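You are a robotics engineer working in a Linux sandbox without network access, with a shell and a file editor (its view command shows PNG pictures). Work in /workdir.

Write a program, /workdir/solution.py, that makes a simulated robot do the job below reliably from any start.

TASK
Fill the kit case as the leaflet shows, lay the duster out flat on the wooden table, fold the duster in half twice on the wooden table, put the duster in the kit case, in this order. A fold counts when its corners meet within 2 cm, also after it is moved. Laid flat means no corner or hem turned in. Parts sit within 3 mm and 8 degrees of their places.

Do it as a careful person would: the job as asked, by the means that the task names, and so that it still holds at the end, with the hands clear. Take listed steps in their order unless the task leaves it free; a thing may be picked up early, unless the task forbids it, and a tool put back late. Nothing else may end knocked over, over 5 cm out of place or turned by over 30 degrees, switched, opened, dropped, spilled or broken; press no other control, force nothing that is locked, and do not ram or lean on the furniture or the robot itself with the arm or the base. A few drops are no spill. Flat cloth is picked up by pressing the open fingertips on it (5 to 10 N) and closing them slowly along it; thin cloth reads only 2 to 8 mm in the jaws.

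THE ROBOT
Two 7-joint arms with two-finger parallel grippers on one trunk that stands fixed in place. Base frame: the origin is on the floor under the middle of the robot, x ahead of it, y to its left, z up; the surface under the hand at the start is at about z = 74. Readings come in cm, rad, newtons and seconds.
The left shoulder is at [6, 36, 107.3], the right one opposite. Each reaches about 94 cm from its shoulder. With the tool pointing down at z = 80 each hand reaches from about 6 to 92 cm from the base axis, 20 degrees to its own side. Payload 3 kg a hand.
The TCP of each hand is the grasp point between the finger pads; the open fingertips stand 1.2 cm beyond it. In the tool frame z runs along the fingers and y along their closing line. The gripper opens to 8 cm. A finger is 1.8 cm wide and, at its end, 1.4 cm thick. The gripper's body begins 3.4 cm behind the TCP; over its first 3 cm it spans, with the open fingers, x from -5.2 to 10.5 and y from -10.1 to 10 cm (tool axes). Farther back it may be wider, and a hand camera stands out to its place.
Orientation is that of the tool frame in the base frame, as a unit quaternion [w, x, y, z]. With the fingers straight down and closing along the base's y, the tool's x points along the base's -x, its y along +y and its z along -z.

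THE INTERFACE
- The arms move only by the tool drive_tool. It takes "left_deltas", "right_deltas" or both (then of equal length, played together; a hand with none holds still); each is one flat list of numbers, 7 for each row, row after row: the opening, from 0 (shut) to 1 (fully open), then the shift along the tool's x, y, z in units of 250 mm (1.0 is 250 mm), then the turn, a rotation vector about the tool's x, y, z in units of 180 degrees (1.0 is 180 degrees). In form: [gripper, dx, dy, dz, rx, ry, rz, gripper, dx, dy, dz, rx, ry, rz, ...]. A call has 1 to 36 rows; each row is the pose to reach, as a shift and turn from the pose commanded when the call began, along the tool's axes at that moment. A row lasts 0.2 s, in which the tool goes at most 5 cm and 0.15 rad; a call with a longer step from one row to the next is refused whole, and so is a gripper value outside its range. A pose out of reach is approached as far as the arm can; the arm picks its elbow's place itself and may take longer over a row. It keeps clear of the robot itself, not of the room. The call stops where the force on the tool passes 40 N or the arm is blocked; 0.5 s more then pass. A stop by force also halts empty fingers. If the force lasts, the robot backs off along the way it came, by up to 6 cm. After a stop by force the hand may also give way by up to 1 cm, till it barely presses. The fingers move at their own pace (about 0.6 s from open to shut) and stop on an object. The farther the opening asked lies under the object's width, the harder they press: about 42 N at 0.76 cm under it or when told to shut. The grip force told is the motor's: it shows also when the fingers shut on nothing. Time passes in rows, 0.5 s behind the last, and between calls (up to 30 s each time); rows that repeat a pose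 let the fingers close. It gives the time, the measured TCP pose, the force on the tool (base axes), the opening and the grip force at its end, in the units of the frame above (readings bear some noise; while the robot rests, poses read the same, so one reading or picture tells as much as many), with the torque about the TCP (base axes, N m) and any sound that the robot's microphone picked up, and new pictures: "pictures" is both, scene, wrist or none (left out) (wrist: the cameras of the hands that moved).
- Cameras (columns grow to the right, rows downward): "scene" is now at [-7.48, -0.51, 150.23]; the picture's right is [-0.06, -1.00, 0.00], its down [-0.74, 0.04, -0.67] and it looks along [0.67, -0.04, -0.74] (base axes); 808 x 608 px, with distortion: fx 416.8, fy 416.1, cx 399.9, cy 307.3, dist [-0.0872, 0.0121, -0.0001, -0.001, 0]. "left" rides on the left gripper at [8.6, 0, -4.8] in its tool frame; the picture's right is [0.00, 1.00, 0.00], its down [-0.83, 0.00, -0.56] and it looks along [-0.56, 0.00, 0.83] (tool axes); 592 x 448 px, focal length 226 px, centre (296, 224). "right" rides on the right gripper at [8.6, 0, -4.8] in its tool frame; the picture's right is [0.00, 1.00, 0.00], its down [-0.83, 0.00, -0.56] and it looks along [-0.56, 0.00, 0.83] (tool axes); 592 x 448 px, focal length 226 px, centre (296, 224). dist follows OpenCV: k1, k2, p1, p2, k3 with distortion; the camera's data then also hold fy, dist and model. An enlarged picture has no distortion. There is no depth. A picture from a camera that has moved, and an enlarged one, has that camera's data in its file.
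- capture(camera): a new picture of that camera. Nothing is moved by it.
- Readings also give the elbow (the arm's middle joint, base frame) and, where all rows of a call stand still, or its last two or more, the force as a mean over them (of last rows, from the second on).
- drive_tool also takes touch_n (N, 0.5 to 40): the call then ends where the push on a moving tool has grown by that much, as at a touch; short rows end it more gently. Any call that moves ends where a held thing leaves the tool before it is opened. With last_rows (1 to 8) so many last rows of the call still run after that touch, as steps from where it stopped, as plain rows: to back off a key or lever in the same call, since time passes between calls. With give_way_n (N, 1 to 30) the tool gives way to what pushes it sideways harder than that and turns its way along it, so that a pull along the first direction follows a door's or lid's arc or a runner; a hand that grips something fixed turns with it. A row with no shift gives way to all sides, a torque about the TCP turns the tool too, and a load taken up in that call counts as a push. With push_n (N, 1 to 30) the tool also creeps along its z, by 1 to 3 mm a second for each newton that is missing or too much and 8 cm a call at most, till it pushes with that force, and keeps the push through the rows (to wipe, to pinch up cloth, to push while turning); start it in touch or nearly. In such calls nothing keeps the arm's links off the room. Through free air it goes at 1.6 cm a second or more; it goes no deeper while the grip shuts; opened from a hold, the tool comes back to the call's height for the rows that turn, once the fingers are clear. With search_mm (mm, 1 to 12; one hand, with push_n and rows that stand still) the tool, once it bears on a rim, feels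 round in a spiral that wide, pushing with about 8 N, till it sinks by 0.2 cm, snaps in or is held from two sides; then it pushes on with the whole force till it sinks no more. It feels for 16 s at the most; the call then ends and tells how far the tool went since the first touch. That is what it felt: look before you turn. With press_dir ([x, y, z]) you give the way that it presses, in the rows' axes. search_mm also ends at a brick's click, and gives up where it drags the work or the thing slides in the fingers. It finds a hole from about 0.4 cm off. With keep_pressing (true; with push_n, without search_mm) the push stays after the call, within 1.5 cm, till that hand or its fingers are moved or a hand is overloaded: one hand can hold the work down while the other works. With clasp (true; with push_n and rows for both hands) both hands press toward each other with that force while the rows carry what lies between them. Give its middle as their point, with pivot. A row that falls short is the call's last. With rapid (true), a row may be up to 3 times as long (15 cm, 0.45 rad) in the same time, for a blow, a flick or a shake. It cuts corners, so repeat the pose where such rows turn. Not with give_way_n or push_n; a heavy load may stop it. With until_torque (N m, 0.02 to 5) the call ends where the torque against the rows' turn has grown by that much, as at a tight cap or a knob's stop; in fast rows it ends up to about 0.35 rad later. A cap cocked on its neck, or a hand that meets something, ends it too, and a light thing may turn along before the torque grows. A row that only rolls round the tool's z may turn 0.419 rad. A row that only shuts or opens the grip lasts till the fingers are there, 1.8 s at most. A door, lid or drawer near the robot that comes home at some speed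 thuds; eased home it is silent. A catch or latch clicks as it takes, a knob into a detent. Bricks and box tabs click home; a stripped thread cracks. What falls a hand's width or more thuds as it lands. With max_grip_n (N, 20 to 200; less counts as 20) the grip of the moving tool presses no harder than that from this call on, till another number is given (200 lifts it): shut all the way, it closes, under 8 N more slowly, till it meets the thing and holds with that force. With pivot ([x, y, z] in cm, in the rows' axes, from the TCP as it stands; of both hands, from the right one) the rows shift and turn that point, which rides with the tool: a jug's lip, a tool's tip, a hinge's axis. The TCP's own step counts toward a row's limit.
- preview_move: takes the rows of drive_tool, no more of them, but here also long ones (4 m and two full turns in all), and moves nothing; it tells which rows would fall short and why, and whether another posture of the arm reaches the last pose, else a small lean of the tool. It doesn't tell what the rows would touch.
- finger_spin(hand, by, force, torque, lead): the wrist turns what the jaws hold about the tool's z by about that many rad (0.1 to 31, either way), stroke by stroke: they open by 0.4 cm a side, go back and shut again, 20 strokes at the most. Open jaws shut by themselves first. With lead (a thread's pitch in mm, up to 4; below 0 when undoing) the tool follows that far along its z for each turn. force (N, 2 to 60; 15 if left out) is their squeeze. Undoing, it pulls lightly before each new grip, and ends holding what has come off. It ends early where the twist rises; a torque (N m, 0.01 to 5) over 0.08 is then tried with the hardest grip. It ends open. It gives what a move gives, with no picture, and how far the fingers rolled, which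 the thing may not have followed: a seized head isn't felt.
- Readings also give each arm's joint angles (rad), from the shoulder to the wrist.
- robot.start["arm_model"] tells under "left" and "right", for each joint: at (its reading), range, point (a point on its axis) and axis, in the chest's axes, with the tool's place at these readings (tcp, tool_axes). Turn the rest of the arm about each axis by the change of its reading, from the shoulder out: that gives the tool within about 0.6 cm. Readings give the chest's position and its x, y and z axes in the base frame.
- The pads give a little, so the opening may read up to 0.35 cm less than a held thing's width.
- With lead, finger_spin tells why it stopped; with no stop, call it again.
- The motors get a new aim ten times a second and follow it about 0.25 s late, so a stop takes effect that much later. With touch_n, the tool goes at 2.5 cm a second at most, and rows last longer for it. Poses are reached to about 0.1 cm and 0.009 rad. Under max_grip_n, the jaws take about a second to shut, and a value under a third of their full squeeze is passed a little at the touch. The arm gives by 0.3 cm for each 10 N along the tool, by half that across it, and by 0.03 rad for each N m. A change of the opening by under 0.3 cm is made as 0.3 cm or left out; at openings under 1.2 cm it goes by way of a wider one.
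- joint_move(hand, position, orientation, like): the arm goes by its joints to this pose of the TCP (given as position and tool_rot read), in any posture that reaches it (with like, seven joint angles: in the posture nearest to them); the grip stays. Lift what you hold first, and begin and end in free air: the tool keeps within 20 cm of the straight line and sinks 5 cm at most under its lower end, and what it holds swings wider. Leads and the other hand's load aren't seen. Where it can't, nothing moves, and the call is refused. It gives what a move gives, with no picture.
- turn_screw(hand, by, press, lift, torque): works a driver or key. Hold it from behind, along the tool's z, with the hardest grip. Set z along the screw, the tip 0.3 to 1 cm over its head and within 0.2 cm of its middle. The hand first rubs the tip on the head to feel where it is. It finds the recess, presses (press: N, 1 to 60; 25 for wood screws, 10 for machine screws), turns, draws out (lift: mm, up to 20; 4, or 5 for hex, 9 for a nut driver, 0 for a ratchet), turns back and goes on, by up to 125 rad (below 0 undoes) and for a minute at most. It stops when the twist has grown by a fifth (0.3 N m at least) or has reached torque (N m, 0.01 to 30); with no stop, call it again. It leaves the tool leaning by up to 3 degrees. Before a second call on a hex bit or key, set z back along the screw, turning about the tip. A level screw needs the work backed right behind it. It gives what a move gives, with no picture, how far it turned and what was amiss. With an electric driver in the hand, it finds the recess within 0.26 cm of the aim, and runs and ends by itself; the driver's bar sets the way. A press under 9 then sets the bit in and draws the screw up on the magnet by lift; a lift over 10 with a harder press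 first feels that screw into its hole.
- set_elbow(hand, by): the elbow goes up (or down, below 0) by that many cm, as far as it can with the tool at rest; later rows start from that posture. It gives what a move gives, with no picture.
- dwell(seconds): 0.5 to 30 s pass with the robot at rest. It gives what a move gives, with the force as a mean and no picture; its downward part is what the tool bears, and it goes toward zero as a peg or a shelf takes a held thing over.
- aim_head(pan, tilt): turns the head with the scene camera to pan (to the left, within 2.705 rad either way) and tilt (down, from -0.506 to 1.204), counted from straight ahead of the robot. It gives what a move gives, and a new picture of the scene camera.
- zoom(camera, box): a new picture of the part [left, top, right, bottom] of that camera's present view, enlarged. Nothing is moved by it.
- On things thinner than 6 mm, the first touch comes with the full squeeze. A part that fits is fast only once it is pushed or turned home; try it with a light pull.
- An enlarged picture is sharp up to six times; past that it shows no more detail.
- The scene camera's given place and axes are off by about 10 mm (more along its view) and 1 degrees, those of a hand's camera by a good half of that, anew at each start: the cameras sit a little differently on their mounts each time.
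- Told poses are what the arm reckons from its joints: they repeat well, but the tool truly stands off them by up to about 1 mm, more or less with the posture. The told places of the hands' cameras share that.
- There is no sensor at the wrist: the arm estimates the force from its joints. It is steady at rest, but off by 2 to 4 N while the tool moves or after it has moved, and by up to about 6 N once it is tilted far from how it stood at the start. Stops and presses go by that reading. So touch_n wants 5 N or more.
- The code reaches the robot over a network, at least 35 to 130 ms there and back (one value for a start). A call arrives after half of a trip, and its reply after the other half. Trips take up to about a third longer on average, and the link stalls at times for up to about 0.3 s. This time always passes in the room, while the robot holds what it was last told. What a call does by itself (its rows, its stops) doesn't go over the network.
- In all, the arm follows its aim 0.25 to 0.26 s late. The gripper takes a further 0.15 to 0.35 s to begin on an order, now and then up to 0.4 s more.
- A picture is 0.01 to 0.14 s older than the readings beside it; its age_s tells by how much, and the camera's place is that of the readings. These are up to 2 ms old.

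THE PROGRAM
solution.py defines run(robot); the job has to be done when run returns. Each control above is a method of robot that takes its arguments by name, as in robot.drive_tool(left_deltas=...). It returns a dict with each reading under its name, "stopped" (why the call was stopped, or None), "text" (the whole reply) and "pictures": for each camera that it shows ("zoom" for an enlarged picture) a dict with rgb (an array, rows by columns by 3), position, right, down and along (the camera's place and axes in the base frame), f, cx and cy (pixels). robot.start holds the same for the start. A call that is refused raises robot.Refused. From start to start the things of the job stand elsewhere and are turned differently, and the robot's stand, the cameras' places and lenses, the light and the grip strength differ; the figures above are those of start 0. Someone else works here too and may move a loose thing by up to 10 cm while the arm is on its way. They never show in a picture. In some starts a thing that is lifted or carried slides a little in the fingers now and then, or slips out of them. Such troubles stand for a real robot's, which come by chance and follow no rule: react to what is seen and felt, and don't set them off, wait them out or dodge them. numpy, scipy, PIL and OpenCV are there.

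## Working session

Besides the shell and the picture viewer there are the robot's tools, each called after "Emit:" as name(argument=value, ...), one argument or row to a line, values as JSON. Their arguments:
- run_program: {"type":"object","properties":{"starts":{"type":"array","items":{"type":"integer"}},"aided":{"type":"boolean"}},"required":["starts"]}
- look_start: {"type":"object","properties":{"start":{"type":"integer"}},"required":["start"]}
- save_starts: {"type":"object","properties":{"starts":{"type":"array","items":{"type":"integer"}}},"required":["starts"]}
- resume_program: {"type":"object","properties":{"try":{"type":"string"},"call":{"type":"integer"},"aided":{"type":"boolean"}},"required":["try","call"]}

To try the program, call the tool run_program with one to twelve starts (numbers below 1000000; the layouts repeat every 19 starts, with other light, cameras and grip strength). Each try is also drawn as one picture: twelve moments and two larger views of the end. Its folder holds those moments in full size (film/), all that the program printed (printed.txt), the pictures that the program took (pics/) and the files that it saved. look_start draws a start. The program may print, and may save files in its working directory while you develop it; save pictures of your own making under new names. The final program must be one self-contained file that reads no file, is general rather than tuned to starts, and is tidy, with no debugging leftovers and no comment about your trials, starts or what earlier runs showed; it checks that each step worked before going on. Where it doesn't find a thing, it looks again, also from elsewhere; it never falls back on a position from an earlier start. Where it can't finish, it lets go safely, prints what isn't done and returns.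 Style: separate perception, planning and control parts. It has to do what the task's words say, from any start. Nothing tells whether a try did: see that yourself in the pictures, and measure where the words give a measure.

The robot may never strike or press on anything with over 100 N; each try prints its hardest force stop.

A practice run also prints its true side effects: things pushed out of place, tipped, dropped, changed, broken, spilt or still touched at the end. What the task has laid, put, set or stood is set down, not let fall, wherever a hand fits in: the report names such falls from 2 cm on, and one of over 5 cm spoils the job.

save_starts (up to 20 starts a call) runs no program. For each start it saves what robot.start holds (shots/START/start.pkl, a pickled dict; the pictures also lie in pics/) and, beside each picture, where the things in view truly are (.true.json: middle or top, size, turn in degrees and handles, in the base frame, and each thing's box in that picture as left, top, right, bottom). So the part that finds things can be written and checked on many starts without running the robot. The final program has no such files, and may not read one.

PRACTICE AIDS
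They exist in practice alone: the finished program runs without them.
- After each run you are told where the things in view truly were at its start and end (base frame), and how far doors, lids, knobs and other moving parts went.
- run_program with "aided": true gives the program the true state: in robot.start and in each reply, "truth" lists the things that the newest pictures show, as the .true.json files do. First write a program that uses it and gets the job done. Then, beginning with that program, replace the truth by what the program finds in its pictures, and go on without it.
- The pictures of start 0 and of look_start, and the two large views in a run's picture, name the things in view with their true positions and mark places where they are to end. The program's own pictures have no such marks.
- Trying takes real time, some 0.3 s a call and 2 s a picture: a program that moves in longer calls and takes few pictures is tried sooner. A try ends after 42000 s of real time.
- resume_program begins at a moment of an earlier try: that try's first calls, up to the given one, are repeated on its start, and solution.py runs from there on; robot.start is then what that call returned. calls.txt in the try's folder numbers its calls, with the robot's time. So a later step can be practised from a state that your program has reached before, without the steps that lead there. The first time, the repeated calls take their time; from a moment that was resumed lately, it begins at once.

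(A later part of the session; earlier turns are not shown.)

```bash
cd /workdir && for s in 118 119 120 123; do echo "=== $s"; cat runs/050_start$s/log.txt | cut -c1-260; done
```

```text
=== 118
   #2 t=3.9 r12  l [ 34.22  42.01 111.99] a=[0 0 0] F=[ 0 -1  1] w=8.01 e=9 | r [ 39.94 -34.02 113.95] a=[0 0 0] F=[ 0 -1  0] w=8.01 e=5 
   #5 t=7.6 r9  l [ 46.13   6.72 116.09] a=[0 5 0] F=[0 0 1] w=8.01 e=-1 | r [ 49.3  -35.38 111.98] a=[ 0 10  0] F=[ 0  0 -2] w=8.01 e=2 
   #10 t=11.5 r9  l [ 34.07  41.89 112.07] a=[0 0 0] F=[-2  0  2] w=8.01 e=9 
   #11 t=13.2 r5  r [ 56.44 -36.18  94.01] a=[ 0 10  0] F=[0 0 0] w=8.01 e=-1 
   #14 t=16.2 r10  r [ 54.54 -40.46 100.  ] a=[70 10  0] F=[-1 -1 -2] w=8.01 e=0 
   #17 t=21.4 r21  r [ 54.51 -35.26 100.03] a=[-80  10   0] F=[ 1  1 -1] w=8.01 e=1 
   #21 t=24.9 r12  r [ 27.97 -51.48 113.88] a=[0 0 0] F=[-1  0  0] w=8.01 e=-8 
   #22 t=26.0 set_elbow left 6 
   #23 t=30.2 r14  l [ 48.73 -18.11 104.05] a=[-30   0   0] F=[-1 -1  0] w=8.01 e=4 
   #26 t=33.8 r9  l [ 52.45 -14.5  107.94] a=[-90   0   0] F=[0 0 2] w=8.01 e=5 
   #29 t=36.2 r7  l [ 54.6  -14.3  104.09] a=[-140    0    0] F=[0 0 2] w=8.01 e=6 
SURVEY 36.2
   #33 t=42.3 r20  l [ 33.83  41.95 112.  ] a=[0 0 0] F=[-1  0  1] w=8.01 e=-6 
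   #35 t=45.9 r13  r [ 56.03 -45.05 108.92] a=[-90   5   0] F=[ 0  1 -2] w=8.01 e=1 
CASE True [ 49.96 -39.09] -0.0 ([50.0, -39.0, 76.0], 0.0)
   #39 t=51.0 r13  r [ 46.94 -50.16 108.98] a=[0 5 0] F=[ 0  0 -1] w=8.01 e=0 
PARTS 2 views t 51.0 call 40 {'bottle': ([46.2, -61.5], 0, ([0.07, -0.15, 0.0], 0, 0)), 'tube': ([65.8, -58.4], 0, ([0.04, -0.28, -0.0], 0, 0)), 'tin': ([38.8, -61.5], 0, ([-0.04, -0.1, 0.0], 0, 0)), 'brush': ([46.2, -55.1], 0, ([-0.04, -0.17, -0.0], 0, 0)), '
PLAN ('bottle', [46.2, -61.5, 80.2], [285.0, -8.0, 0.0], [-16.0, -8.0, 0.0], True)
   #42 t=55.8 r14  r [ 46.07 -60.2   89.75] a=[-75  -8   0] F=[-1 -1 -1] w=4.9 e=0 
CLOSE bottle 0.89 moved [-0.04  0.06  0.14] err ([0.02, -0.09, 0.14], 0, 0)
   #45 t=58.0 r5  r [ 46.12 -61.42  83.49] a=[-75  -8   0] F=[ 0 -1 -2] w=4.9 e=-1 
   #46 t=60.0 r7 {'touch_n': 8} r [ 46.17 -61.42  80.42] a=[-74  -8   0] F=[-1  0 -1] w=4.9 e=-1 
   #47 t=63.2 r1 {'max_grip_n': 25} r [ 46.17 -61.43  80.43] a=[-74  -8   0] F=[-2  0  2] w=3.04 e=-1 
   #48 t=65.2 r7  r [ 46.21 -60.09  89.84] a=[-74  -8   0] F=[-1  1 -2] w=3.04 e=0 
TAKE True bottle 3.04 3.1
LIFTED bottle 3.04 ([-0.05, -0.05, 0.15], 0, 0)
   #51 t=68.8 r13  r [ 61.16 -30.81  88.84] a=[-16  -8   0] F=[ 0 -1 -2] w=3.04 e=-4 
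HELD bottle 3.04 ([0.1, -0.04, 0.15], 0, 0)
   #55 t=70.4 r2  r [ 61.35 -30.87  86.45] a=[-16  -8   0] F=[ 0 -1 -1] w=3.04 e=-4 
   #56 t=75.4 r22 {'touch_n': 6} r [ 61.35 -30.82  81.8 ] a=[-16  -8   0] F=[ 0  0 -2] w=3.04 e=-4 STOP in row 22 (right hand): the force on the tool changed by as much as was asked; the commanded pose now 
DOWN bottle [0.02 0.02 0.11] [ 0.   0.4 -1.5]
   #57 t=76.6 r1  r [ 61.35 -30.83  81.8 ] a=[-16  -8   0] F=[ 0  0 -1] w=3.94 e=-4 
   #58 t=78.5 r6  r [ 61.3  -30.79  91.29] a=[-16  -8   0] F=[-2  0 -1] w=3.94 e=-3 
CLOSE bottle 0.6 moved [ 0.06 -0.03  0.  ] err ([0.12, -0.1, 0.0], 0, 0)
   #61 t=80.8 r2  r [ 61.31 -30.86  88.41] a=[-17   0   0] F=[0 0 0] w=1.55 e=-4 
   #62 t=84.5 r15 {'touch_n': 6} r [ 61.31 -30.93  85.23] a=[-16   0   0] F=[1 0 0] w=0.0 e=-4 STOP in row 15 (right hand): the force on the tool changed by as much as was asked; the commanded pose now 
   #63 t=86.4 r6  r [ 61.22 -30.89  94.74] a=[-16   0   0] F=[ 1  0 -2] w=0.0 e=-2 
INSERT True bottle [ 61.27 -30.87] ([61.2, -30.8, 79.7], -28.0, 0)
   #65 t=89.4 r11  r [ 56.01 -45.06 109.04] a=[-90   5   0] F=[-2  0 -2] w=7.96 e=1 
CASE True [ 49.96 -39.09] 0.0 ([50.0, -39.0, 76.0], 0.0)
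   #69 t=94.5 r13  r [ 47.01 -49.98 108.93] a=[0 5 0] F=[ 1  1 -1] w=7.96 e=1 
PARTS 2 views t 94.5 call 70 {'tube': ([65.8, -58.4], 0, ([0.05, -0.26, 0.0], 0, 0)), 'tin': ([38.8, -61.5], 0, ([-0.03, -0.07, 0.0], 0, 0)), 'brush': ([46.2, -55.1], 0, ([-0.04, -0.18, -0.0], 0, 0)), 'cartridge': ([74.6, -60.3], 0, ([0.08, -0.13, -0.0], 0, 1.
PLAN ('tube', [65.8, -58.4, 81.4], [285.0, 0.0, 0.0], [79.0, -0.0, 0.0], True)
   #72 t=99.6 r12  r [ 65.71 -58.52  90.95] a=[-75   0   0] F=[ 0  0 -1] w=4.35 e=0 
CLOSE tube 0.87 moved [ 0.01  0.07 -0.  ] err ([0.06, -0.19, -0.0], 0, 0)
   #75 t=101.6 r5  r [ 65.77 -58.28  84.47] a=[-74   0   0] F=[1 0 0] w=4.35 e=0 
   #76 t=103.7 r7 {'touch_n': 8} r [ 65.93 -58.32  81.47] a=[-74   0   0] F=[-2  0  0] w=4.35 e=0 
   #77 t=105.5 r1 {'max_grip_n': 25} r [ 65.95 -58.33  81.43] a=[-74   0   0] F=[-2  0  0] w=2.47 e=0 
   #78 t=107.4 r6  r [ 65.93 -58.29  90.94] a=[-74   0   0] F=[ 0 -1 -1] w=2.47 e=0 
TAKE True tube 2.47 2.4
LIFTED tube 2.47 ([0.03, -0.25, 0.01], 0, 0)
   #81 t=113.3 r25  r [ 61.1  -34.91  89.93] a=[79  0  0] F=[-1  0  0] w=2.47 e=-4 
HELD tube 2.47 ([0.08, 0.21, -0.0], 0, 0)
   #85 t=114.9 r2  r [ 61.15 -34.89  87.65] a=[80  0  0] F=[ 0 -1 -2] w=2.47 e=-5 
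   #86 t=118.0 r22 {'touch_n': 6} r [ 61.23 -34.85  85.35] a=[79  0  0] F=[-1 -1 -2] w=2.47 e=-5 STOP in row 12 (right hand): the force on the tool changed by as much as was asked; the commanded pose now 
DOWN tube [0.07 0.01 2.52] [-0.6 -0.6 -1.8]
   #87 t=136.8 r6 {'push_n': 8, 'press_dir': [0.0015384877006008914, 0.0012784052544656127, 0.9999979993657991], 'search_mm': 4} r [ 61.26 -34.78  82.8 ] a=[78  0  0] F=[-3  0  7] w=2.47 e=-5  the right tool went since the first touch: [0.04, 0.01, -0.03]
PUSH 8 {'search_mm': 4} [ 61.32 -34.88  75.37] [-3.   0.3  7.2]
   #88 t=138.9 r1  r [ 61.25 -34.79  82.81] a=[78  0  0] F=[-1  0 -2] w=3.37 e=-5 
   #89 t=140.7 r6  r [ 61.2  -34.84  91.92] a=[79  0  0] F=[ 1  0 -1] w=3.37 e=-4 
CLOSE tube 0.61 moved [-0.09 -0.1  -0.  ] err ([0.05, 0.06, -0.0], 0, 0)
   #92 t=142.7 r2  r [ 61.24 -34.93  88.45] a=[79  0  0] F=[-2  0  0] w=0.27 e=-4 
   #93 t=146.6 r16 {'touch_n': 6} r [ 61.32 -34.96  85.26] a=[79  0  0] F=[-1 -1 -2] w=0.0 e=-5 STOP in row 16 (right hand): the force on the tool changed by as much as was asked; the commanded pose now 
   #94 t=148.5 r6  r [ 61.2  -34.96  94.75] a=[79  0  0] F=[ 0 -1 -2] w=0.0 e=-3 
INSERT True tube [ 61.23 -34.94] ([61.1, -35.1, 79.7], -95.0, 0)
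   #96 t=154.1 r24  r [ 55.95 -45.13 108.87] a=[-90   5   0] F=[ 0  0 -2] w=7.96 e=1 
CASE True [ 49.79 -39.1 ] -0.7 ([49.8, -39.0, 76.0], -1.0)
   #100 t=159.9 r13  r [ 46.64 -50.05 109.07] a=[0 5 0] F=[-1  0 -3] w=7.96 e=1 
PARTS 2 views t 159.9 call 101 {'tin': ([38.8, -61.5], 0, ([-0.05, -0.05, 0.0], 0, 0)), 'brush': ([46.2, -55.1], 0, ([-0.01, -0.2, -0.0], 0, 0)), 'cartridge': ([74.6, -60.4], 0, ([0.12, -0.17, -0.0], 0, 2.0))}
PLAN ('tin', [38.8, -61.5, 79.0], [270.0, -15.0, 0.0], [79.0, -15.0, 0.0], True)
   #103 t=165.0 r16  r [ 38.64 -61.37  88.53] a=[-90 -15   0] F=[-2  1 -2] w=5.46 e=0 
CLOSE tin 0.83 moved [-0.02 -0.01 -0.  ] err ([-0.07, -0.06, -0.0], 0, 0)
   #106 t=167.3 r6  r [ 38.72 -61.54  82.16] a=[-81 -15   0] F=[-2  0 -2] w=5.46 e=-5 
   #107 t=169.1 r7 {'touch_n': 8} r [ 38.7  -61.41  79.94] a=[-81 -15   0] F=[ 0  0 -1] w=5.46 e=-6 STOP in row 7 (right hand): the arm was blocked; the commanded pose is now the measured one
   #108 t=171.0 r6  r [ 38.74 -61.42  89.45] a=[-81 -15   0] F=[-2 -2 -3] w=5.46 e=1 
TAKE False tin 5.46 3.7
   #110 t=173.6 r9  r [ 55.66 -45.06 108.96] a=[-90   5   0] F=[ 0 -1 -2] w=7.96 e=2 
CASE True [ 49.78 -39.1 ] -0.7 ([49.8, -39.0, 76.0], -1.0)
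PARTS 1 views t 173.6 call 112 {'tin': ([38.7, -61.5], 0, ([-0.11, -0.1, 0.0], 0, 0)), 'brush': ([46.2, -55.1], 0, ([-0.03, -0.2, -0.0], 0, 0)), 'cartridge': ([74.6, -60.4], 0, ([0.1, -0.2, -0.0], 0, 1.9))}
PLAN ('tin', [38.7, -61.5, 79.0], [270.0, -15.0, 0.0], [68.0, -15.0, 0.0], True)
   #114 t=178.2 r9  r [ 38.69 -61.48  88.49] a=[-90 -15   0] F=[-1 -1  0] w=5.53 e=0 
CLOSE tin 0.85 moved [ 0.05  0.04 -0.  ] err ([-0.07, -0.06, -0.0], 0, 0)
   #117 t=180.3 r6  r [ 38.79 -61.49  82.15] a=[-82 -15   0] F=[-1 -1 -1] w=5.53 e=-5 
   #118 t=182.2 r7 {'touch_n': 8} r [ 38.76 -61.38  79.92] a=[-82 -15   0] F=[-2 -2  0] w=5.53 e=-6 STOP in row 7 (right hand): the arm was blocked; the commanded pose is now the measured one
   #119 t=184.1 r6  r [ 38.71 -61.34  89.41] a=[-82 -15   0] F=[-1 -1 -2] w=5.53 e=1 
TAKE False tin 5.53 3.7
   #121 t=186.7 r9  r [ 55.79 -45.13 108.94] a=[-90   5   0] F=[-1  0  0] w=8.01 e=2 
CASE True [ 49.77 -39.11] -0.7 ([49.8, -39.0, 76.0], -1.0)
PARTS 1 views t 186.7 call 123 {'tin': ([38.7, -61.5], 0, ([-0.07, -0.12, 0.0], 0, 0)), 'brush': ([46.2, -55.1], 0, ([-0.03, -0.17, -0.0], 0, 0)), 'cartridge': ([74.6, -60.4], 0, ([0.09, -0.18, -0.0], 0, 2.1))}
PLAN ('tin', [38.7, -61.5, 79.0], [270.0, -15.0, 0.0], [62.0, -15.0, 0.0], True)
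   #125 t=191.4 r9  r [ 38.83 -61.52  88.51] a=[-90 -15   0] F=[-2  1 -3] w=5.51 e=0 
CLOSE tin 0.82 moved [ 0.01  0.03 -0.  ] err ([-0.07, -0.09, -0.0], 0, 0)
   #128 t=193.5 r5  r [ 38.69 -61.54  82.08] a=[-86 -15   0] F=[-2  0 -2] w=5.51 e=-6 
   #129 t=195.6 r7 {'touch_n': 8} r [ 38.64 -61.34  79.3 ] a=[-86 -15   0] F=[-2 -2 -1] w=5.51 e=-7 STOP in row 7 (right hand): the arm was blocked; the commanded pose is now the measured one
   #130 t=197.5 r6  r [ 38.65 -61.4   88.79] a=[-86 -15   0] F=[-1  0 -2] w=5.51 e=1 
TAKE False tin 5.51 3.7
   #132 t=200.1 r9  r [ 55.82 -45.22 109.03] a=[-90   5   0] F=[ 0  0 -2] w=8.01 e=2 
CASE True [ 49.79 -39.09] -0.7 ([49.8, -39.0, 76.0], -1.0)
PARTS 1 views t 200.1 call 134 {'tin': ([38.8, -61.5], 0, ([-0.05, -0.08, 0.0], 0, 0)), 'brush': ([46.2, -55.1], 0, ([-0.01, -0.19, -0.0], 0, 0)), 'cartridge': ([74.6, -60.4], 0, ([0.14, -0.18, -0.0], 0, 1.4))}
PLAN ('tin', [38.8, -61.5, 79.0], [270.0, -15.0, 0.0], [67.0, -15.0, 0.0], True)
   #136 t=205.2 r9  r [ 38.77 -61.36  88.37] a=[-90 -15   0] F=[-1  0 -2] w=5.51 e=0 
CLOSE tin 0.82 moved [-0.02  0.   -0.01] err ([-0.07, -0.08, -0.01], 0, 0)
   #139 t=207.4 r6  r [ 38.78 -61.51  82.1 ] a=[-83 -15   0] F=[-1 -1 -2] w=5.51 e=-6 
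   #140 t=209.4 r7 {'touch_n': 8} r [ 38.71 -61.24  79.57] a=[-83 -15   0] F=[ 0  0 -1] w=5.51 e=-7 STOP in row 7 (right hand): the arm was blocked (hand on something outside); the commanded pose is now the 
   #141 t=211.6 r6  r [ 38.75 -61.35  89.05] a=[-83 -15   0] F=[-2  1 -4] w=5.51 e=1 
TAKE False tin 5.51 3.7
   #143 t=214.2 r9  r [ 55.65 -45.08 108.95] a=[-90   5   0] F=[-1  0 -1] w=8.01 e=3 
CASE True [ 49.78 -39.08] -0.7 ([49.8, -39.0, 76.0], -1.0)
PARTS 1 views t 214.2 call 145 {'tin': ([38.7, -61.5], 0, ([-0.05, -0.1, 0.0], 0, 0)), 'brush': ([46.2, -55.1], 0, ([-0.02, -0.18, -0.0], 0, 0)), 'cartridge': ([74.6, -60.3], 0, ([0.1, -0.13, -0.0], 0, 2.3))}
PLAN ('tin', [38.7, -61.5, 79.0], [270.0, -15.0, 0.0], [68.0, -15.0, 0.0], True)
   #147 t=218.9 r9  r [ 38.71 -61.33  88.51] a=[-90 -15   0] F=[-1 -1 -1] w=5.51 e=0 
CLOSE tin 0.83 moved [-0.02 -0.01 -0.  ] err ([-0.07, -0.11, -0.0], 0, 0)
   #150 t=220.9 r5  r [ 38.76 -61.62  82.06] a=[-83 -15   0] F=[-2  0 -1] w=5.51 e=-6 
   #151 t=223.0 r7 {'touch_n': 8} r [ 38.71 -61.39  79.91] a=[-83 -15   0] F=[-1  1 -1] w=5.51 e=-8 STOP in row 7 (right hand): the arm was blocked; the commanded pose is now the measured one
   #152 t=224.8 r6  r [ 38.76 -61.38  89.45] a=[-83 -15   0] F=[-2  0 -1] w=5.51 e=1 
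TAKE False tin 5.51 3.7
   #154 t=227.4 r9  r [ 55.68 -45.14 108.88] a=[-90   5   0] F=[-2 -1 -2] w=8.01 e=3 
CASE True [ 49.79 -39.09] -0.7 ([49.8, -39.0, 76.0], -1.0)
   #158 t=233.6 r13  r [ 46.67 -50.01 108.99] a=[0 5 0] F=[ 0  0 -2] w=8.01 e=4 
PARTS 2 views t 233.6 call 159 {'tin': ([38.8, -61.5], 0, ([0.02, -0.12, 0.0], 0, 0)), 'brush': ([46.3, -55.0], 0, ([0.09, -0.14, 0.0], 0, 0)), 'cartridge': ([74.6, -60.4], 0, ([0.14, -0.2, -0.0], 0, 1.8))}
PLAN ('tin', [38.8, -61.5, 79.0], [270.0, -15.0, 0.0], [67.0, -15.0, 0.0], True)
   #161 t=239.0 r16  r [ 38.66 -61.72  88.57] a=[-90 -15   0] F=[-2  0 -2] w=5.51 e=1 
CLOSE tin 0.83 moved [-0.07  0.03 -0.  ] err ([-0.06, -0.09, -0.0], 0, 0)
   #164 t=241.0 r5  r [ 38.84 -61.42  82.11] a=[-84 -15   0] F=[-1  0 -1] w=5.51 e=-9 
   #165 t=242.3 set_elbow right -7 
   #166 t=244.2 r7 {'touch_n': 8} r [ 38.78 -61.32  79.97] a=[-84 -15   0] F=[-1  0 -2] w=5.51 e=-8 STOP in row 7 (right hand): the arm was blocked (hand on something outside); the commanded pose is now the 
   #167 t=246.1 r6  r [ 38.82 -61.37  89.42] a=[-84 -15   0] F=[-1 -1 -2] w=5.51 e=2 
TAKE False tin 5.51 3.7
   #169 t=248.8 r9  r [ 55.72 -45.02 109.03] a=[-90   5   0] F=[ 0  0 -1] w=8.01 e=3 
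CASE True [ 49.78 -39.09] -0.7 ([49.8, -39.0, 76.0], -1.0)
PARTS 1 views t 248.8 call 171 {'tin': ([38.7, -61.5], 0, ([-0.09, -0.07, 0.0], 0, 0)), 'brush': ([46.2, -55.1], 0, ([-0.02, -0.16, -0.0], 0, 0)), 'cartridge': ([74.6, -60.4], 0, ([0.11, -0.18, -0.0], 0, 2.5))}
PLAN ('tin', [38.7, -61.5, 79.0], [270.0, -15.0, 0.0], [65.0, -15.0, 0.0], True)
   #173 t=254.2 r9  r [ 38.64 -61.53  88.32] a=[-90 -15   0] F=[-1 -2 -2] w=5.68 e=1 
CLOSE tin 0.82 moved [ 0.05 -0.01 -0.01] err ([-0.03, -0.08, -0.01], 0, 0)
   #176 t=256.4 r6  r [ 38.79 -61.45  82.28] a=[-82 -15   0] F=[-2 -1 -2] w=5.68 e=-7 
   #177 t=258.1 r7 {'touch_n': 8} r [ 38.79 -61.25  80.18] a=[-82 -15   0] F=[-2 -2 -1] w=5.68 e=-9 STOP in row 6 (right hand): the arm was blocked; the commanded pose is now the measured one
   #178 t=259.1 r6  r [ 38.79 -61.38  80.4 ] a=[-82 -15   0] F=[-2 -2 -2] w=5.68 e=-8 STOP in row 2 (right hand): the arm was blocked; the commanded pose is now the measured one
TAKE False tin 5.68 3.7
   #180 t=262.4 r12  r [ 55.73 -45.03 109.04] a=[-90   5   0] F=[ 0  0 -2] w=7.97 e=3 
CASE True [ 49.79 -39.11] -0.7 ([49.8, -39.0, 76.0], -1.0)
PARTS 1 views t 262.4 call 182 {'tin': ([38.7, -61.5], 0, ([-0.07, -0.09, 0.0], 0, 0)), 'brush': ([46.2, -55.1], 0, ([-0.02, -0.17, -0.0], 0, 0)), 'cartridge': ([74.6, -60.4], 0, ([0.12, -0.17, -0.0], 0, 1.7))}
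PLAN ('tin', [38.7, -61.5, 79.0], [270.0, -15.0, 0.0], [66.0, -15.0, 0.0], True)
   #184 t=267.6 r9  r [ 38.79 -61.49  88.4 ] a=[-90 -15   0] F=[ 0 -1 -2] w=5.47 e=1 
CLOSE tin 0.84 moved [ 0.02  0.02 -0.  ] err ([-0.05, -0.07, -0.0], 0, 0)
   #187 t=269.6 r5  r [ 38.72 -61.46  82.14] a=[-83 -15   0] F=[-2  0 -1] w=5.47 e=-7 
   #188 t=271.4 r7 {'touch_n': 8} r [ 38.77 -61.38  80.15] a=[-83 -15   0] F=[-1 -1 -1] w=5.47 e=-9 STOP in row 6 (right hand): the arm was blocked; the commanded pose is now the measured one
   #189 t=273.2 r6  r [ 38.75 -61.46  89.62] a=[-83 -15   0] F=[ 0  1 -2] w=5.47 e=2 
TAKE False tin 5.47 3.7
=== 119
   #2 t=3.9 r12  l [ 34.07  41.93 112.13] a=[0 0 0] F=[ 0 -2 -1] w=8.0 e=10 | r [ 40.01 -34.   114.01] a=[0 0 0] F=[-1  1  1] w=8.0 e=8 
   #5 t=5.3 set_elbow left 8 
   #6 t=8.8 r11  l [ 46.16  -3.51 115.95] a=[0 5 0] F=[ 1 -2 -1] w=8.0 e=0 | r [ 49.23 -45.57 112.01] a=[ 0 10  0] F=[0 1 0] w=8.0 e=2 
   #11 t=12.9 r11  l [ 34.11  41.92 111.94] a=[0 0 0] F=[ 0 -2 -1] w=8.0 e=7 
   #12 t=15.2 r5  r [ 56.53 -46.71  93.99] a=[ 0 10  0] F=[0 3 1] w=8.0 e=-1 
   #15 t=18.1 r10  r [ 54.57 -50.57 100.02] a=[70 10  0] F=[-1  2  0] w=8.0 e=0 
   #18 t=23.2 r21  r [ 54.5  -45.6  100.01] a=[-80  10   0] F=[-1  2  0] w=8.0 e=0 
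   #22 t=27.5 r12  r [ 28.13 -61.67 113.94] a=[0 0 0] F=[-1  2  1] w=8.0 e=-6 
   #23 t=32.1 r16  l [ 47.53 -26.81 103.85] a=[-30   0   0] F=[ 0 -2  0] w=8.0 e=3 
   #26 t=35.5 r9  l [ 51.24 -23.03 107.74] a=[-90   0   0] F=[ 1 -1  1] w=8.0 e=4 
< truncated lines 161-453 >
... 112.03] a=[0 0 0] F=[1 0 1] w=7.99 e=6 | r [ 39.94 -34.   113.97] a=[0 0 0] F=[0 0 0] w=7.99 e=17 
   #5 t=5.5 set_elbow right 6 
   #6 t=8.7 r9  l [ 55.69  10.79 115.99] a=[0 5 0] F=[ 1 -3 -1] w=7.99 e=0 | r [ 58.73 -31.31 112.15] a=[ 0 10  0] F=[0 1 0] w=7.99 e=0 
   #11 t=12.4 r9  l [ 34.17  42.   111.97] a=[0 0 0] F=[ 0 -1  1] w=7.99 e=6 
   #12 t=14.9 r5  r [ 66.06 -32.41  93.96] a=[ 0 10  0] F=[0 0 0] w=7.99 e=-3 
   #15 t=18.5 r10  r [ 63.94 -36.25  99.92] a=[70 10  0] F=[-2  1 -1] w=7.99 e=-2 
   #18 t=23.6 r21  r [ 64.03 -31.3  100.01] a=[-80  10   0] F=[ 1  0 -1] w=7.99 e=-1 
   #22 t=27.2 r12  r [ 27.94 -47.58 113.89] a=[0 0 0] F=[-1  2  0] w=7.99 e=-8 
   #23 t=31.4 r14  l [ 57.71 -14.34 104.01] a=[-30   0   0] F=[ 0 -1  0] w=7.99 e=3 
   #26 t=35.0 r9  l [ 61.99 -10.45 107.92] a=[-90   0   0] F=[ 1 -1  0] w=7.99 e=4 
   #29 t=37.3 r7  l [ 64.01 -10.32 104.03] a=[-140    0    0] F=[ 0 -2  1] w=7.99 e=5 
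SURVEY 37.3
   #33 t=43.2 r20  l [ 33.76  41.91 111.95] a=[0 0 0] F=[ 0 -3 -2] w=7.99 e=-4 
   #35 t=46.5 r13  r [ 65.94 -40.19 109.18] a=[-90   5   0] F=[0 1 0] w=7.99 e=-1 
CASE True [ 59.91 -34.18] -0.0 ([60.0, -34.0, 76.0], 0.0)
PARTS 1 views t 46.5 call 37 {'bottle': ([84.0, -59.0], 0, ([-0.01, -0.28, 0.0], 0, 0)), 'tube': ([80.0, -47.3], 0, ([0.02, -0.34, -0.0], 0, 0)), 'tin': ([80.7, -40.4], 0, ([-0.08, -0.22, -0.0], 0, 0)), 'brush': ([71.0, -48.7], 0, ([-0.04, -0.28, -0.0], 0, 0))
PLAN ('bottle', [84.0, -59.0, 79.8], [255.0, -22.0, 9.0], [-24.0, -22.0, 9.0], True)
   #39 t=52.2 r9  r [ 84.21 -57.47  89.38] a=[-105  -22    9] F=[-2  2  0] w=4.9 e=0 
CLOSE bottle 0.87 moved [-0.05  0.15  0.14] err ([-0.06, -0.13, 0.14], 0, 0)
   #43 t=55.0 r5  r [ 83.9  -57.51  89.52] a=[-105  -22    9] F=[-1  2 -1] w=4.9 e=0 
CLOSE bottle 0.9 moved [-0.    0.05 -0.  ] err ([-0.07, -0.08, 0.13], 0, 0)
   #47 t=57.7 r5  r [ 83.92 -57.55  89.41] a=[-105  -22    9] F=[ 0  2 -1] w=4.9 e=0 
CLOSE bottle 0.88 moved [ 0.   -0.04 -0.  ] err ([-0.06, -0.13, 0.13], 0, 0)
   #51 t=61.5 r9  r [ 65.9  -40.28 108.98] a=[-90   5   0] F=[-2  0 -1] w=7.99 e=-1 
CASE True [ 59.93 -34.18] -0.0 ([60.0, -34.0, 76.0], 0.0)
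   #55 t=69.1 r13  r [ 56.95 -45.1  109.1 ] a=[0 5 0] F=[ 2  1 -1] w=7.99 e=0 
   #58 t=74.1 r9  r [ 75.94 -40.26 109.01] a=[-60   5   0] F=[-1  0  0] w=7.99 e=-1 
   #61 t=79.1 r9  r [ 56.83 -18.23 108.92] a=[0 5 0] F=[1 1 0] w=7.99 e=0 
   #64 t=85.3 r13  r [ 47.86 -34.17 108.95] a=[-90   5   0] F=[1 1 0] w=7.99 e=4 
PARTS 5 views t 85.3 call 65 {'bottle': ([84.0, -59.0], 0, ([0.04, -0.3, -0.0], 0, 0)), 'tube': ([80.1, -47.3], 0, ([0.13, -0.3, -0.0], 0, 0)), 'tin': ([80.8, -40.4], 0, ([-0.04, -0.16, -0.0], 0, 0)), 'brush': ([71.0, -48.6], 0, ([-0.01, -0.24, 0.0], 0, 0)), '
PLAN ('bottle', [84.0, -59.0, 79.8], [255.0, -22.0, 9.0], [-30.0, -22.0, 9.0], True)
   #67 t=93.0 r12  r [ 84.14 -57.42  89.33] a=[-105  -22    9] F=[ 0  2 -1] w=4.9 e=-2 
CLOSE bottle 0.89 moved [-0.1   0.18  0.08] err ([-0.06, -0.12, 0.08], 0, 0)
   #71 t=96.0 r5  r [ 83.92 -57.53  89.35] a=[-105  -22    9] F=[0 1 0] w=4.9 e=-2 
CLOSE bottle 0.89 moved [-0.   -0.02  0.  ] err ([-0.07, -0.14, 0.08], 0, 0)
   #75 t=98.6 r5  r [ 83.97 -57.6   89.51] a=[-105  -22    9] F=[0 4 1] w=4.9 e=-2 
CLOSE bottle 0.88 moved [-0.02 -0.01  0.  ] err ([-0.08, -0.15, 0.08], 0, 0)
   #79 t=102.3 r9  r [ 65.9  -39.98 108.91] a=[-90   5   0] F=[-1  1  0] w=7.99 e=-2 
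CASE True [ 59.93 -34.16] -0.0 ([60.0, -34.0, 76.0], 0.0)
   #83 t=109.6 r13  r [ 56.97 -45.29 108.98] a=[0 5 0] F=[ 0  0 -1] w=7.99 e=1 
   #86 t=115.8 r9  r [ 75.95 -40.17 109.  ] a=[-60   5   0] F=[-2  2  1] w=7.99 e=-3 
   #89 t=121.2 r9  r [ 56.87 -18.22 108.89] a=[0 5 0] F=[0 0 0] w=7.99 e=0 
   #92 t=128.7 r13  r [ 47.94 -34.13 109.04] a=[-90   5   0] F=[0 1 0] w=7.99 e=8 
PARTS 5 views t 128.7 call 93 {'bottle': ([84.0, -59.0], 0, ([-0.02, -0.25, 0.0], 0, 0)), 'tube': ([80.2, -47.3], 0, ([0.2, -0.33, -0.0], 0, 0)), 'tin': ([80.8, -40.3], 0, ([0.02, -0.14, -0.0], 0, 0)), 'brush': ([71.0, -48.6], 0, ([0.01, -0.16, -0.0], 0, 0)), 
PLAN ('bottle', [84.0, -59.0, 79.8], [255.0, -22.0, 9.0], [-27.0, -22.0, 9.0], True)
   #95 t=138.1 r12  r [ 83.88 -57.52  89.34] a=[-105  -22    9] F=[-2  2 -1] w=4.9 e=-3 
CLOSE bottle 0.9 moved [-0.06  0.12  0.08] err ([-0.07, -0.14, 0.08], 0, 0)
   #98 t=140.1 r5  r [ 83.96 -58.89  83.04] a=[-107  -22    9] F=[0 2 0] w=4.9 e=-3 
   #99 t=142.1 r7 {'touch_n': 8} r [ 83.9  -58.83  79.83] a=[-108  -22    9] F=[-1  0  0] w=4.9 e=-3 
   #100 t=143.9 r1 {'max_grip_n': 25} r [ 83.91 -58.85  80.01] a=[-108  -22    9] F=[-1  1  4] w=3.14 e=-3 
   #101 t=145.9 r7  r [ 83.91 -57.05  89.27] a=[-108  -22    9] F=[-1  2 -3] w=3.11 e=-3 
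TAKE True bottle 3.11 3.1
LIFTED bottle 3.11 ([0.06, -0.2, -0.04], 4, 0)
   #104 t=150.2 r17  r [ 71.19 -25.99  88.58] a=[-24 -22   0] F=[-2  2 -1] w=3.09 e=-10 
HELD bottle 3.09 ([0.08, -0.07, 0.05], 4, 0)
   #108 t=152.0 set_elbow right -4 
   #109 t=153.1 r2  r [ 71.16 -25.89  86.1 ] a=[-24 -22   0] F=[-1  2  0] w=3.09 e=-4 
   #110 t=156.0 r22 {'touch_n': 6} r [ 71.13 -25.95  83.93] a=[-24 -22   0] F=[0 2 1] w=3.09 e=-4 STOP in row 12 (right hand): the force on the tool changed by as much as was asked; the commanded pose now 
DOWN bottle [-0.01 -0.01  2.6 ] [0.4 2.1 1.1]
   #111 t=162.3 r6 {'push_n': 8, 'press_dir': [0.37419071041529195, -0.004058944674384696, 0.9273428908483793], 'search_mm': 4} r [ 71.08 -25.64  81.38] a=[-24 -22   0] F=[0 1 1] w=3.08 e=-4 STOP in row 6 (right hand): it sank and bears again, or is held from 
PUSH 8 {'search_mm': 4} [ 71.12 -25.6   75.45] [-0.1  1.   0.7]
   #112 t=163.5 r1  r [ 71.07 -25.65  81.38] a=[-24 -23   0] F=[0 1 0] w=3.98 e=-4 
   #113 t=165.3 r6  r [ 71.15 -25.67  90.83] a=[-24 -22   0] F=[-1  0 -2] w=3.98 e=-4 
CLOSE bottle 0.61 moved [-0.33  0.11  0.01] err ([0.0, -0.19, 0.01], 0, 0)
   #116 t=167.1 r4  r [ 71.09 -25.82  88.51] a=[-24   0   0] F=[-1  0  1] w=0.59 e=-5 
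   #117 t=170.9 r16 {'touch_n': 6} r [ 71.17 -25.91  85.14] a=[-24   0   0] F=[0 1 2] w=0.0 e=-6 STOP in row 16 (right hand): the force on the tool changed by as much as was asked; the commanded pose now 
   #118 t=172.8 r6  r [ 71.09 -25.95  94.61] a=[-24   0   0] F=[0 0 0] w=0.0 e=-5 
INSERT True bottle [ 71.13 -25.9 ] ([70.8, -25.6, 79.7], -120.0, 0)
   #120 t=175.5 r10  r [ 65.95 -40.08 109.02] a=[-90   5   0] F=[-1  2 -2] w=7.98 e=-1 
CASE True [ 59.65 -34.15] 0.6 ([59.7, -33.9, 76.0], 1.0)
PARTS 1 views t 175.5 call 122 {'tube': ([80.0, -47.3], 0, ([0.02, -0.32, -0.0], 0, 0)), 'tin': ([80.7, -40.4], 0, ([-0.09, -0.18, 0.0], 0, 0)), 'brush': ([70.8, -48.3], 0, ([-0.18, 0.11, -0.0], 0, 0)), 'cartridge': ([53.9, -55.7], 0, ([-0.07, -0.28, -0.0], 0,
PLAN ('tube', [80.0, -47.3, 81.4], [30.0, 0.0, 0.0], [93.0, 0.0, 0.0], True)
   #124 t=184.3 r18  r [ 80.13 -47.28  90.93] a=[30  0  0] F=[ 0  0 -2] w=4.19 e=-5 
CLOSE tube 0.82 moved [-0.03  0.14 -0.  ] err ([-0.0, -0.18, -0.0], 0, 0)
   #127 t=186.6 r7  r [ 80.01 -47.15  84.7 ] a=[48  0  0] F=[-1  1  1] w=4.19 e=-6 
   #128 t=188.7 r7 {'touch_n': 8} r [ 79.99 -47.21  81.32] a=[48  0  0] F=[-2  1 -1] w=4.19 e=-6 
   #129 t=190.9 r1 {'max_grip_n': 25} r [ 79.99 -47.2   81.31] a=[48  0  0] F=[-1  1 -1] w=2.44 e=-6 
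   #130 t=192.8 r6  r [ 79.93 -47.26  90.85] a=[48  0  0] F=[-1  1 -1] w=2.44 e=-5 
TAKE True tube 2.44 2.4
LIFTED tube 2.44 ([-0.06, -0.25, 0.04], 1, 0)
   #133 t=194.4 r10  r [ 75.85 -39.52  94.03] a=[68  0 -1] F=[ 0  0 -1] w=1.25 e=-7 STOP in row 5 (right hand): the held thing left the tool; the commanded pose is now the measured one heard: thud
HOPFAIL [ 70.85 -29.96  89.81] [92.65  0.2   0.  ] stopped in row 5 (right hand): the held thing left the tool; the commanded pose is now the measured one
HELD tube 1.25 ([-2.11, 3.69, 12.32], 0, 0)
INSERT False tube [ 70.84 -29.94] ([78.0, -43.2, 78.7], -34.0, 0)
ASIDE
   #136 t=197.4 r9  r [ 59.42 -14.35  88.44] a=[93  0  0] F=[ 0  1 -1] w=0.0 e=-9 
HELD tube 0.0 ([-23.29, 38.67, 10.23], 90, 0)
   #139 t=199.2 set_elbow right -3 
   #140 t=205.4 r28  r [ 65.66 -40.23 108.96] a=[-90   5   0] F=[-1  3 -2] w=7.99 e=0 
CASE True [ 59.64 -34.16] 0.5 ([59.7, -33.9, 76.0], 1.0)
PARTS 1 views t 205.4 call 142 {'tube': ([86.2, -51.2], 90, ([-0.21, -0.36, -0.0], 90, 0)), 'tin': ([80.7, -40.4], 0, ([-0.1, -0.19, 0.0], 0, 0)), 'brush': ([70.9, -48.7], 0, ([-0.07, -0.27, 0.0], 0, 0)), 'cartridge': ([53.9, -55.7], 0, ([-0.07, -0.28, -0.0], 
PLAN ('brush', [70.9, -48.7, 78.7], [75.0, 0.0, 0.0], [105.0, -0.0, -0.0], False)
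   #144 t=217.1 r26  r [ 70.99 -48.69  88.29] a=[75  0  0] F=[-2  0 -1] w=3.81 e=-2 
CLOSE brush 0.74 moved [0.02 0.24 0.  ] err ([-0.04, -0.03, 0.0], 0, 0)
   #147 t=219.0 r5  r [ 70.92 -48.3   81.82] a=[75  0  0] F=[-2  2  2] w=3.81 e=-2 
   #148 t=221.0 r7 {'touch_n': 8} r [ 70.95 -48.5   78.72] a=[75  0  0] F=[-1  1 -1] w=3.81 e=-2 
   #149 t=222.8 r1 {'max_grip_n': 25} r [ 70.95 -48.48  78.71] a=[75  0  0] F=[-1  0 -1] w=1.79 e=-2 
   #150 t=224.7 r6  r [ 70.91 -48.44  88.12] a=[75  0  0] F=[-1  1 -3] w=1.79 e=-2 
TAKE True brush 1.79 1.9
LIFTED brush 1.79 ([0.02, -0.09, 0.01], 0, 0)
   #153 t=228.1 r13  r [ 59.48 -14.43  85.86] a=[106   0   0] F=[0 2 1] w=1.79 e=-5 
HELD brush 1.79 ([-0.04, 0.02, 0.05], 0, 0)
   #155 t=229.7 r4  r [ 59.49 -14.39  80.98] a=[106   0   0] F=[-2  2  1] w=1.79 e=-5 
   #156 t=232.6 r12 {'touch_n': 6} r [ 59.54 -14.4   78.71] a=[106   0   0] F=[-1  1  0] w=1.79 e=-5 STOP in row 12 (right hand): the force on the tool changed by as much as was asked; the commanded pose now 
DOWN brush [0.06 0.   0.  ] [-0.9  0.6  0.3]
   #157 t=234.3 r1  r [ 59.53 -14.4   78.71] a=[106   0   0] F=[-1  1  0] w=2.69 e=-5 
   #158 t=236.1 r6  r [ 59.51 -14.43  88.18] a=[106   0   0] F=[ 0  2 -2] w=2.69 e=-4 
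   #160 t=242.9 r30  r [ 65.57 -40.24 108.95] a=[-90   5   0] F=[-1  1 -1] w=7.97 e=0 
CASE True [ 59.64 -34.15] 0.5 ([59.7, -33.9, 76.0], 1.0)
   #164 t=248.5 r13  r [ 56.78 -45.2  108.94] a=[0 5 0] F=[ 0  3 -2] w=7.97 e=0 
PARTS 2 views t 248.5 call 165 {'tube': ([86.2, -51.2], 90, ([-0.21, -0.38, -0.0], 90, 0)), 'tin': ([80.7, -40.4], 0, ([-0.1, -0.2, 0.0], 0, 0)), 'brush': ([59.5, -14.4], 0, ([-0.03, -0.11, 0.0], 0, 0)), 'cartridge': ([53.9, -55.7], 0, ([-0.07, -0.3, -0.0], 0,
PLAN ('tin', [80.7, -40.4, 78.4], [45.0, 0.0, 0.0], [92.0, 0.0, 0.0], False)
   #167 t=255.8 r9  r [ 80.62 -40.48  87.79] a=[45  0  0] F=[0 1 1] w=5.53 e=-1 
CLOSE tin 0.79 moved [ 0.01 -0.02 -0.  ] err ([-0.09, -0.21, -0.0], 0, 0)
   #170 t=258.0 r6  r [ 80.76 -40.41  81.68] a=[34  0  0] F=[1 2 0] w=5.53 e=-1 
   #171 t=260.0 r7 {'touch_n': 8} r [ 80.7  -40.39  78.3 ] a=[34  0  0] F=[0 1 1] w=5.53 e=-1 
   #172 t=262.3 r1 {'max_grip_n': 25} r [ 80.71 -40.39  78.31] a=[34  0  0] F=[0 2 1] w=3.77 e=-1 
   #173 t=264.1 r6  r [ 80.65 -40.44  87.78] a=[34  0  0] F=[ 0  2 -2] w=3.77 e=-1 
TAKE True tin 3.77 3.7
LIFTED tin 3.77 ([-0.16, -0.25, -0.03], 0, 0)
   #176 t=267.9 r15  r [52.36 -6.37 85.09] a=[92  1  0] F=[-1  2 -2] w=3.77 e=-4 
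HELD tin 3.77 ([-0.01, -0.19, -0.02], 1, 0)
   #178 t=269.5 r4  r [52.4  -6.37 80.49] a=[92  0  0] F=[-2  2  0] w=3.77 e=-5 
   #179 t=272.4 r12 {'touch_n': 6} r [52.44 -6.39 78.3 ] a=[92  0  0] F=[0 1 2] w=3.77 e=-5 STOP in row 12 (right hand): the force on the tool changed by as much as was asked; the commanded pose now 
DOWN tin [ 0.06  0.03 -0.01] [-0.5  1.4  1.9]
   #180 t=273.6 r1  r [52.4  -6.39 78.29] a=[92  0  0] F=[0 2 2] w=4.68 e=-5 
   #181 t=275.4 r6  r [52.26 -6.39 87.84] a=[92  0  0] F=[-1  1 -2] w=4.68 e=-4 
   #183 t=281.8 r28  r [ 65.67 -40.1  108.99] a=[-90   5   0] F=[ 0  3 -1] w=7.97 e=0 
CASE True [ 59.64 -34.17] 0.5 ([59.7, -33.9, 76.0], 1.0)
   #187 t=287.4 r13  r [ 56.82 -45.25 109.07] a=[0 5 0] F=[0 2 0] w=7.97 e=0 
PARTS 2 views t 287.4 call 188 {'tube': ([86.2, -51.2], 90, ([-0.18, -0.41, -0.0], 90, 0)), 'tin': ([52.3, -6.3], 0, ([-0.05, -0.15, -0.01], 0, 0)), 'brush': ([59.5, -14.4], 0, ([-0.03, -0.07, 0.0], 0, 0)), 'cartridge': ([53.9, -55.7], 0, ([-0.08, -0.34, -0.0]
PLAN None
   #190 t=291.2 r13  r [ 65.68 -40.13 108.89] a=[-91   5   0] F=[-1  0  0] w=7.97 e=0 
CASE True [ 59.64 -34.16] 0.5 ([59.7, -33.9, 76.0], 1.0)
   #194 t=298.2 r13  r [ 56.76 -45.27 108.96] a=[0 5 0] F=[ 1  1 -1] w=7.97 e=0 
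   #197 t=303.6 r9  r [ 75.63 -40.06 109.08] a=[-60   5   0] F=[ 1  1 -1] w=7.97 e=0 
   #200 t=308.1 r9  r [ 56.48 -18.18 108.81] a=[0 5 0] F=[0 0 0] w=7.97 e=0 
   #203 t=313.8 r13  r [ 47.72 -34.28 108.96] a=[-90   5   0] F=[1 0 0] w=7.97 e=2 
PARTS 5 views t 313.8 call 204 {'tube': ([86.2, -51.2], 90, ([-0.18, -0.4, -0.0], 90, 0)), 'tin': ([52.3, -6.3], 0, ([-0.02, -0.13, -0.01], 0, 0)), 'brush': ([59.5, -14.4], 0, ([0.0, -0.06, 0.0], 0, 0)), 'cartridge': ([53.9, -55.6], 0, ([-0.06, -0.19, -0.0], 0
PLAN None
   #206 t=317.9 r5  r [ 65.78 -40.01 109.12] a=[-90   5   0] F=[-1  1  0] w=7.97 e=0 
CASE True [ 59.67 -34.17] 0.5 ([59.7, -33.9, 76.0], 1.0)
   #210 t=324.3 r13  r [ 56.69 -45.2  108.91] a=[0 5 0] F=[-1  2  1] w=7.97 e=0 
   #213 t=329.9 r9  r [ 75.71 -40.12 109.09] a=[-60   5   0] F=[ 0  1 -1] w=7.97 e=0 
   #216 t=335.1 r9  r [ 56.48 -18.2  108.9 ] a=[0 5 0] F=[-1  0 -2] w=7.97 e=0 
   #219 t=341.0 r13  r [ 47.66 -34.25 108.94] a=[-90   5   0] F=[ 0  2 -1] w=7.97 e=3 
PARTS 5 views t 341.0 call 220 {'tube': ([86.2, -51.1], 90, ([-0.21, -0.35, -0.0], 90, 0)), 'tin': ([52.3, -6.3], 0, ([-0.03, -0.13, -0.01], 0, 0)), 'brush': ([59.5, -14.4], 0, ([-0.02, -0.08, 0.0], 0, 0)), 'cartridge': ([53.9, -55.6], 0, ([-0.08, -0.23, -0.0]
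PLAN None
   #222 t=345.6 r5  r [ 65.78 -40.15 109.05] a=[-90   5   0] F=[-1  1  0] w=7.97 e=-1 
CASE True [ 59.66 -34.15] 0.5 ([59.7, -33.9, 76.0], 1.0)
   #226 t=351.5 r13  r [ 56.76 -45.12 108.96] a=[0 5 0] F=[ 0  1 -1] w=7.97 e=0 
   #229 t=357.1 r9  r [ 75.64 -39.95 108.79] a=[-60   5  -1] F=[-2  2  1] w=7.97 e=-1 
   #232 t=362.4 r9  r [ 56.44 -18.26 109.03] a=[0 5 0] F=[1 1 0] w=7.97 e=0 
   #235 t=368.9 r13  r [ 47.66 -34.37 108.95] a=[-90   5   0] F=[-1  0 -1] w=7.97 e=4 
PARTS 5 views t 368.9 call 236 {'tube': ([86.1, -51.1], 90, ([-0.24, -0.35, -0.0], 90, 0)), 'tin': ([52.2, -6.3], 0, ([-0.05, -0.14, -0.0], 0, 0)), 'brush': ([59.5, -14.4], 0, ([-0.03, -0.07, 0.0], 0, 0)), 'cartridge': ([53.9, -55.6], 0, ([-0.08, -0.22, -0.0],
PLAN None
   #238 t=372.4 r5  r [ 65.75 -39.95 108.99] a=[-90   5   0] F=[-1  1 -2] w=7.97 e=-1 
CASE True [ 59.65 -34.17] 0.6 ([59.7, -33.9, 76.0], 1.0)
   #242 t=378.7 r13  r [ 56.77 -45.26 109.  ] a=[0 5 0] F=[ 0  1 -1] w=7.97 e=0 
   #245 t=384.1 r9  r [ 75.66 -39.98 108.84] a=[-60   5   0] F=[-1  2 -1] w=7.97 e=-2 
   #248 t=389.1 r9  r [ 56.43 -18.26 109.17] a=[0 5 0] F=[-3  0  1] w=7.97 e=0 
   #251 t=396.5 r13  r [ 47.6  -34.37 109.03] a=[-90   5   0] F=[0 0 1] w=7.97 e=6 
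PARTS 5 views t 396.5 call 252 {'tube': ([86.2, -51.1], 90, ([-0.18, -0.33, -0.0], 90, 0)), 'tin': ([52.3, -6.3], 0, ([-0.0, -0.12, -0.01], 0, 0)), 'brush': ([59.5, -14.3], 0, ([0.02, -0.05, 0.0], 0, 0)), 'cartridge': ([53.9, -55.6], 0, ([-0.08, -0.19, -0.0], 
PLAN None
```

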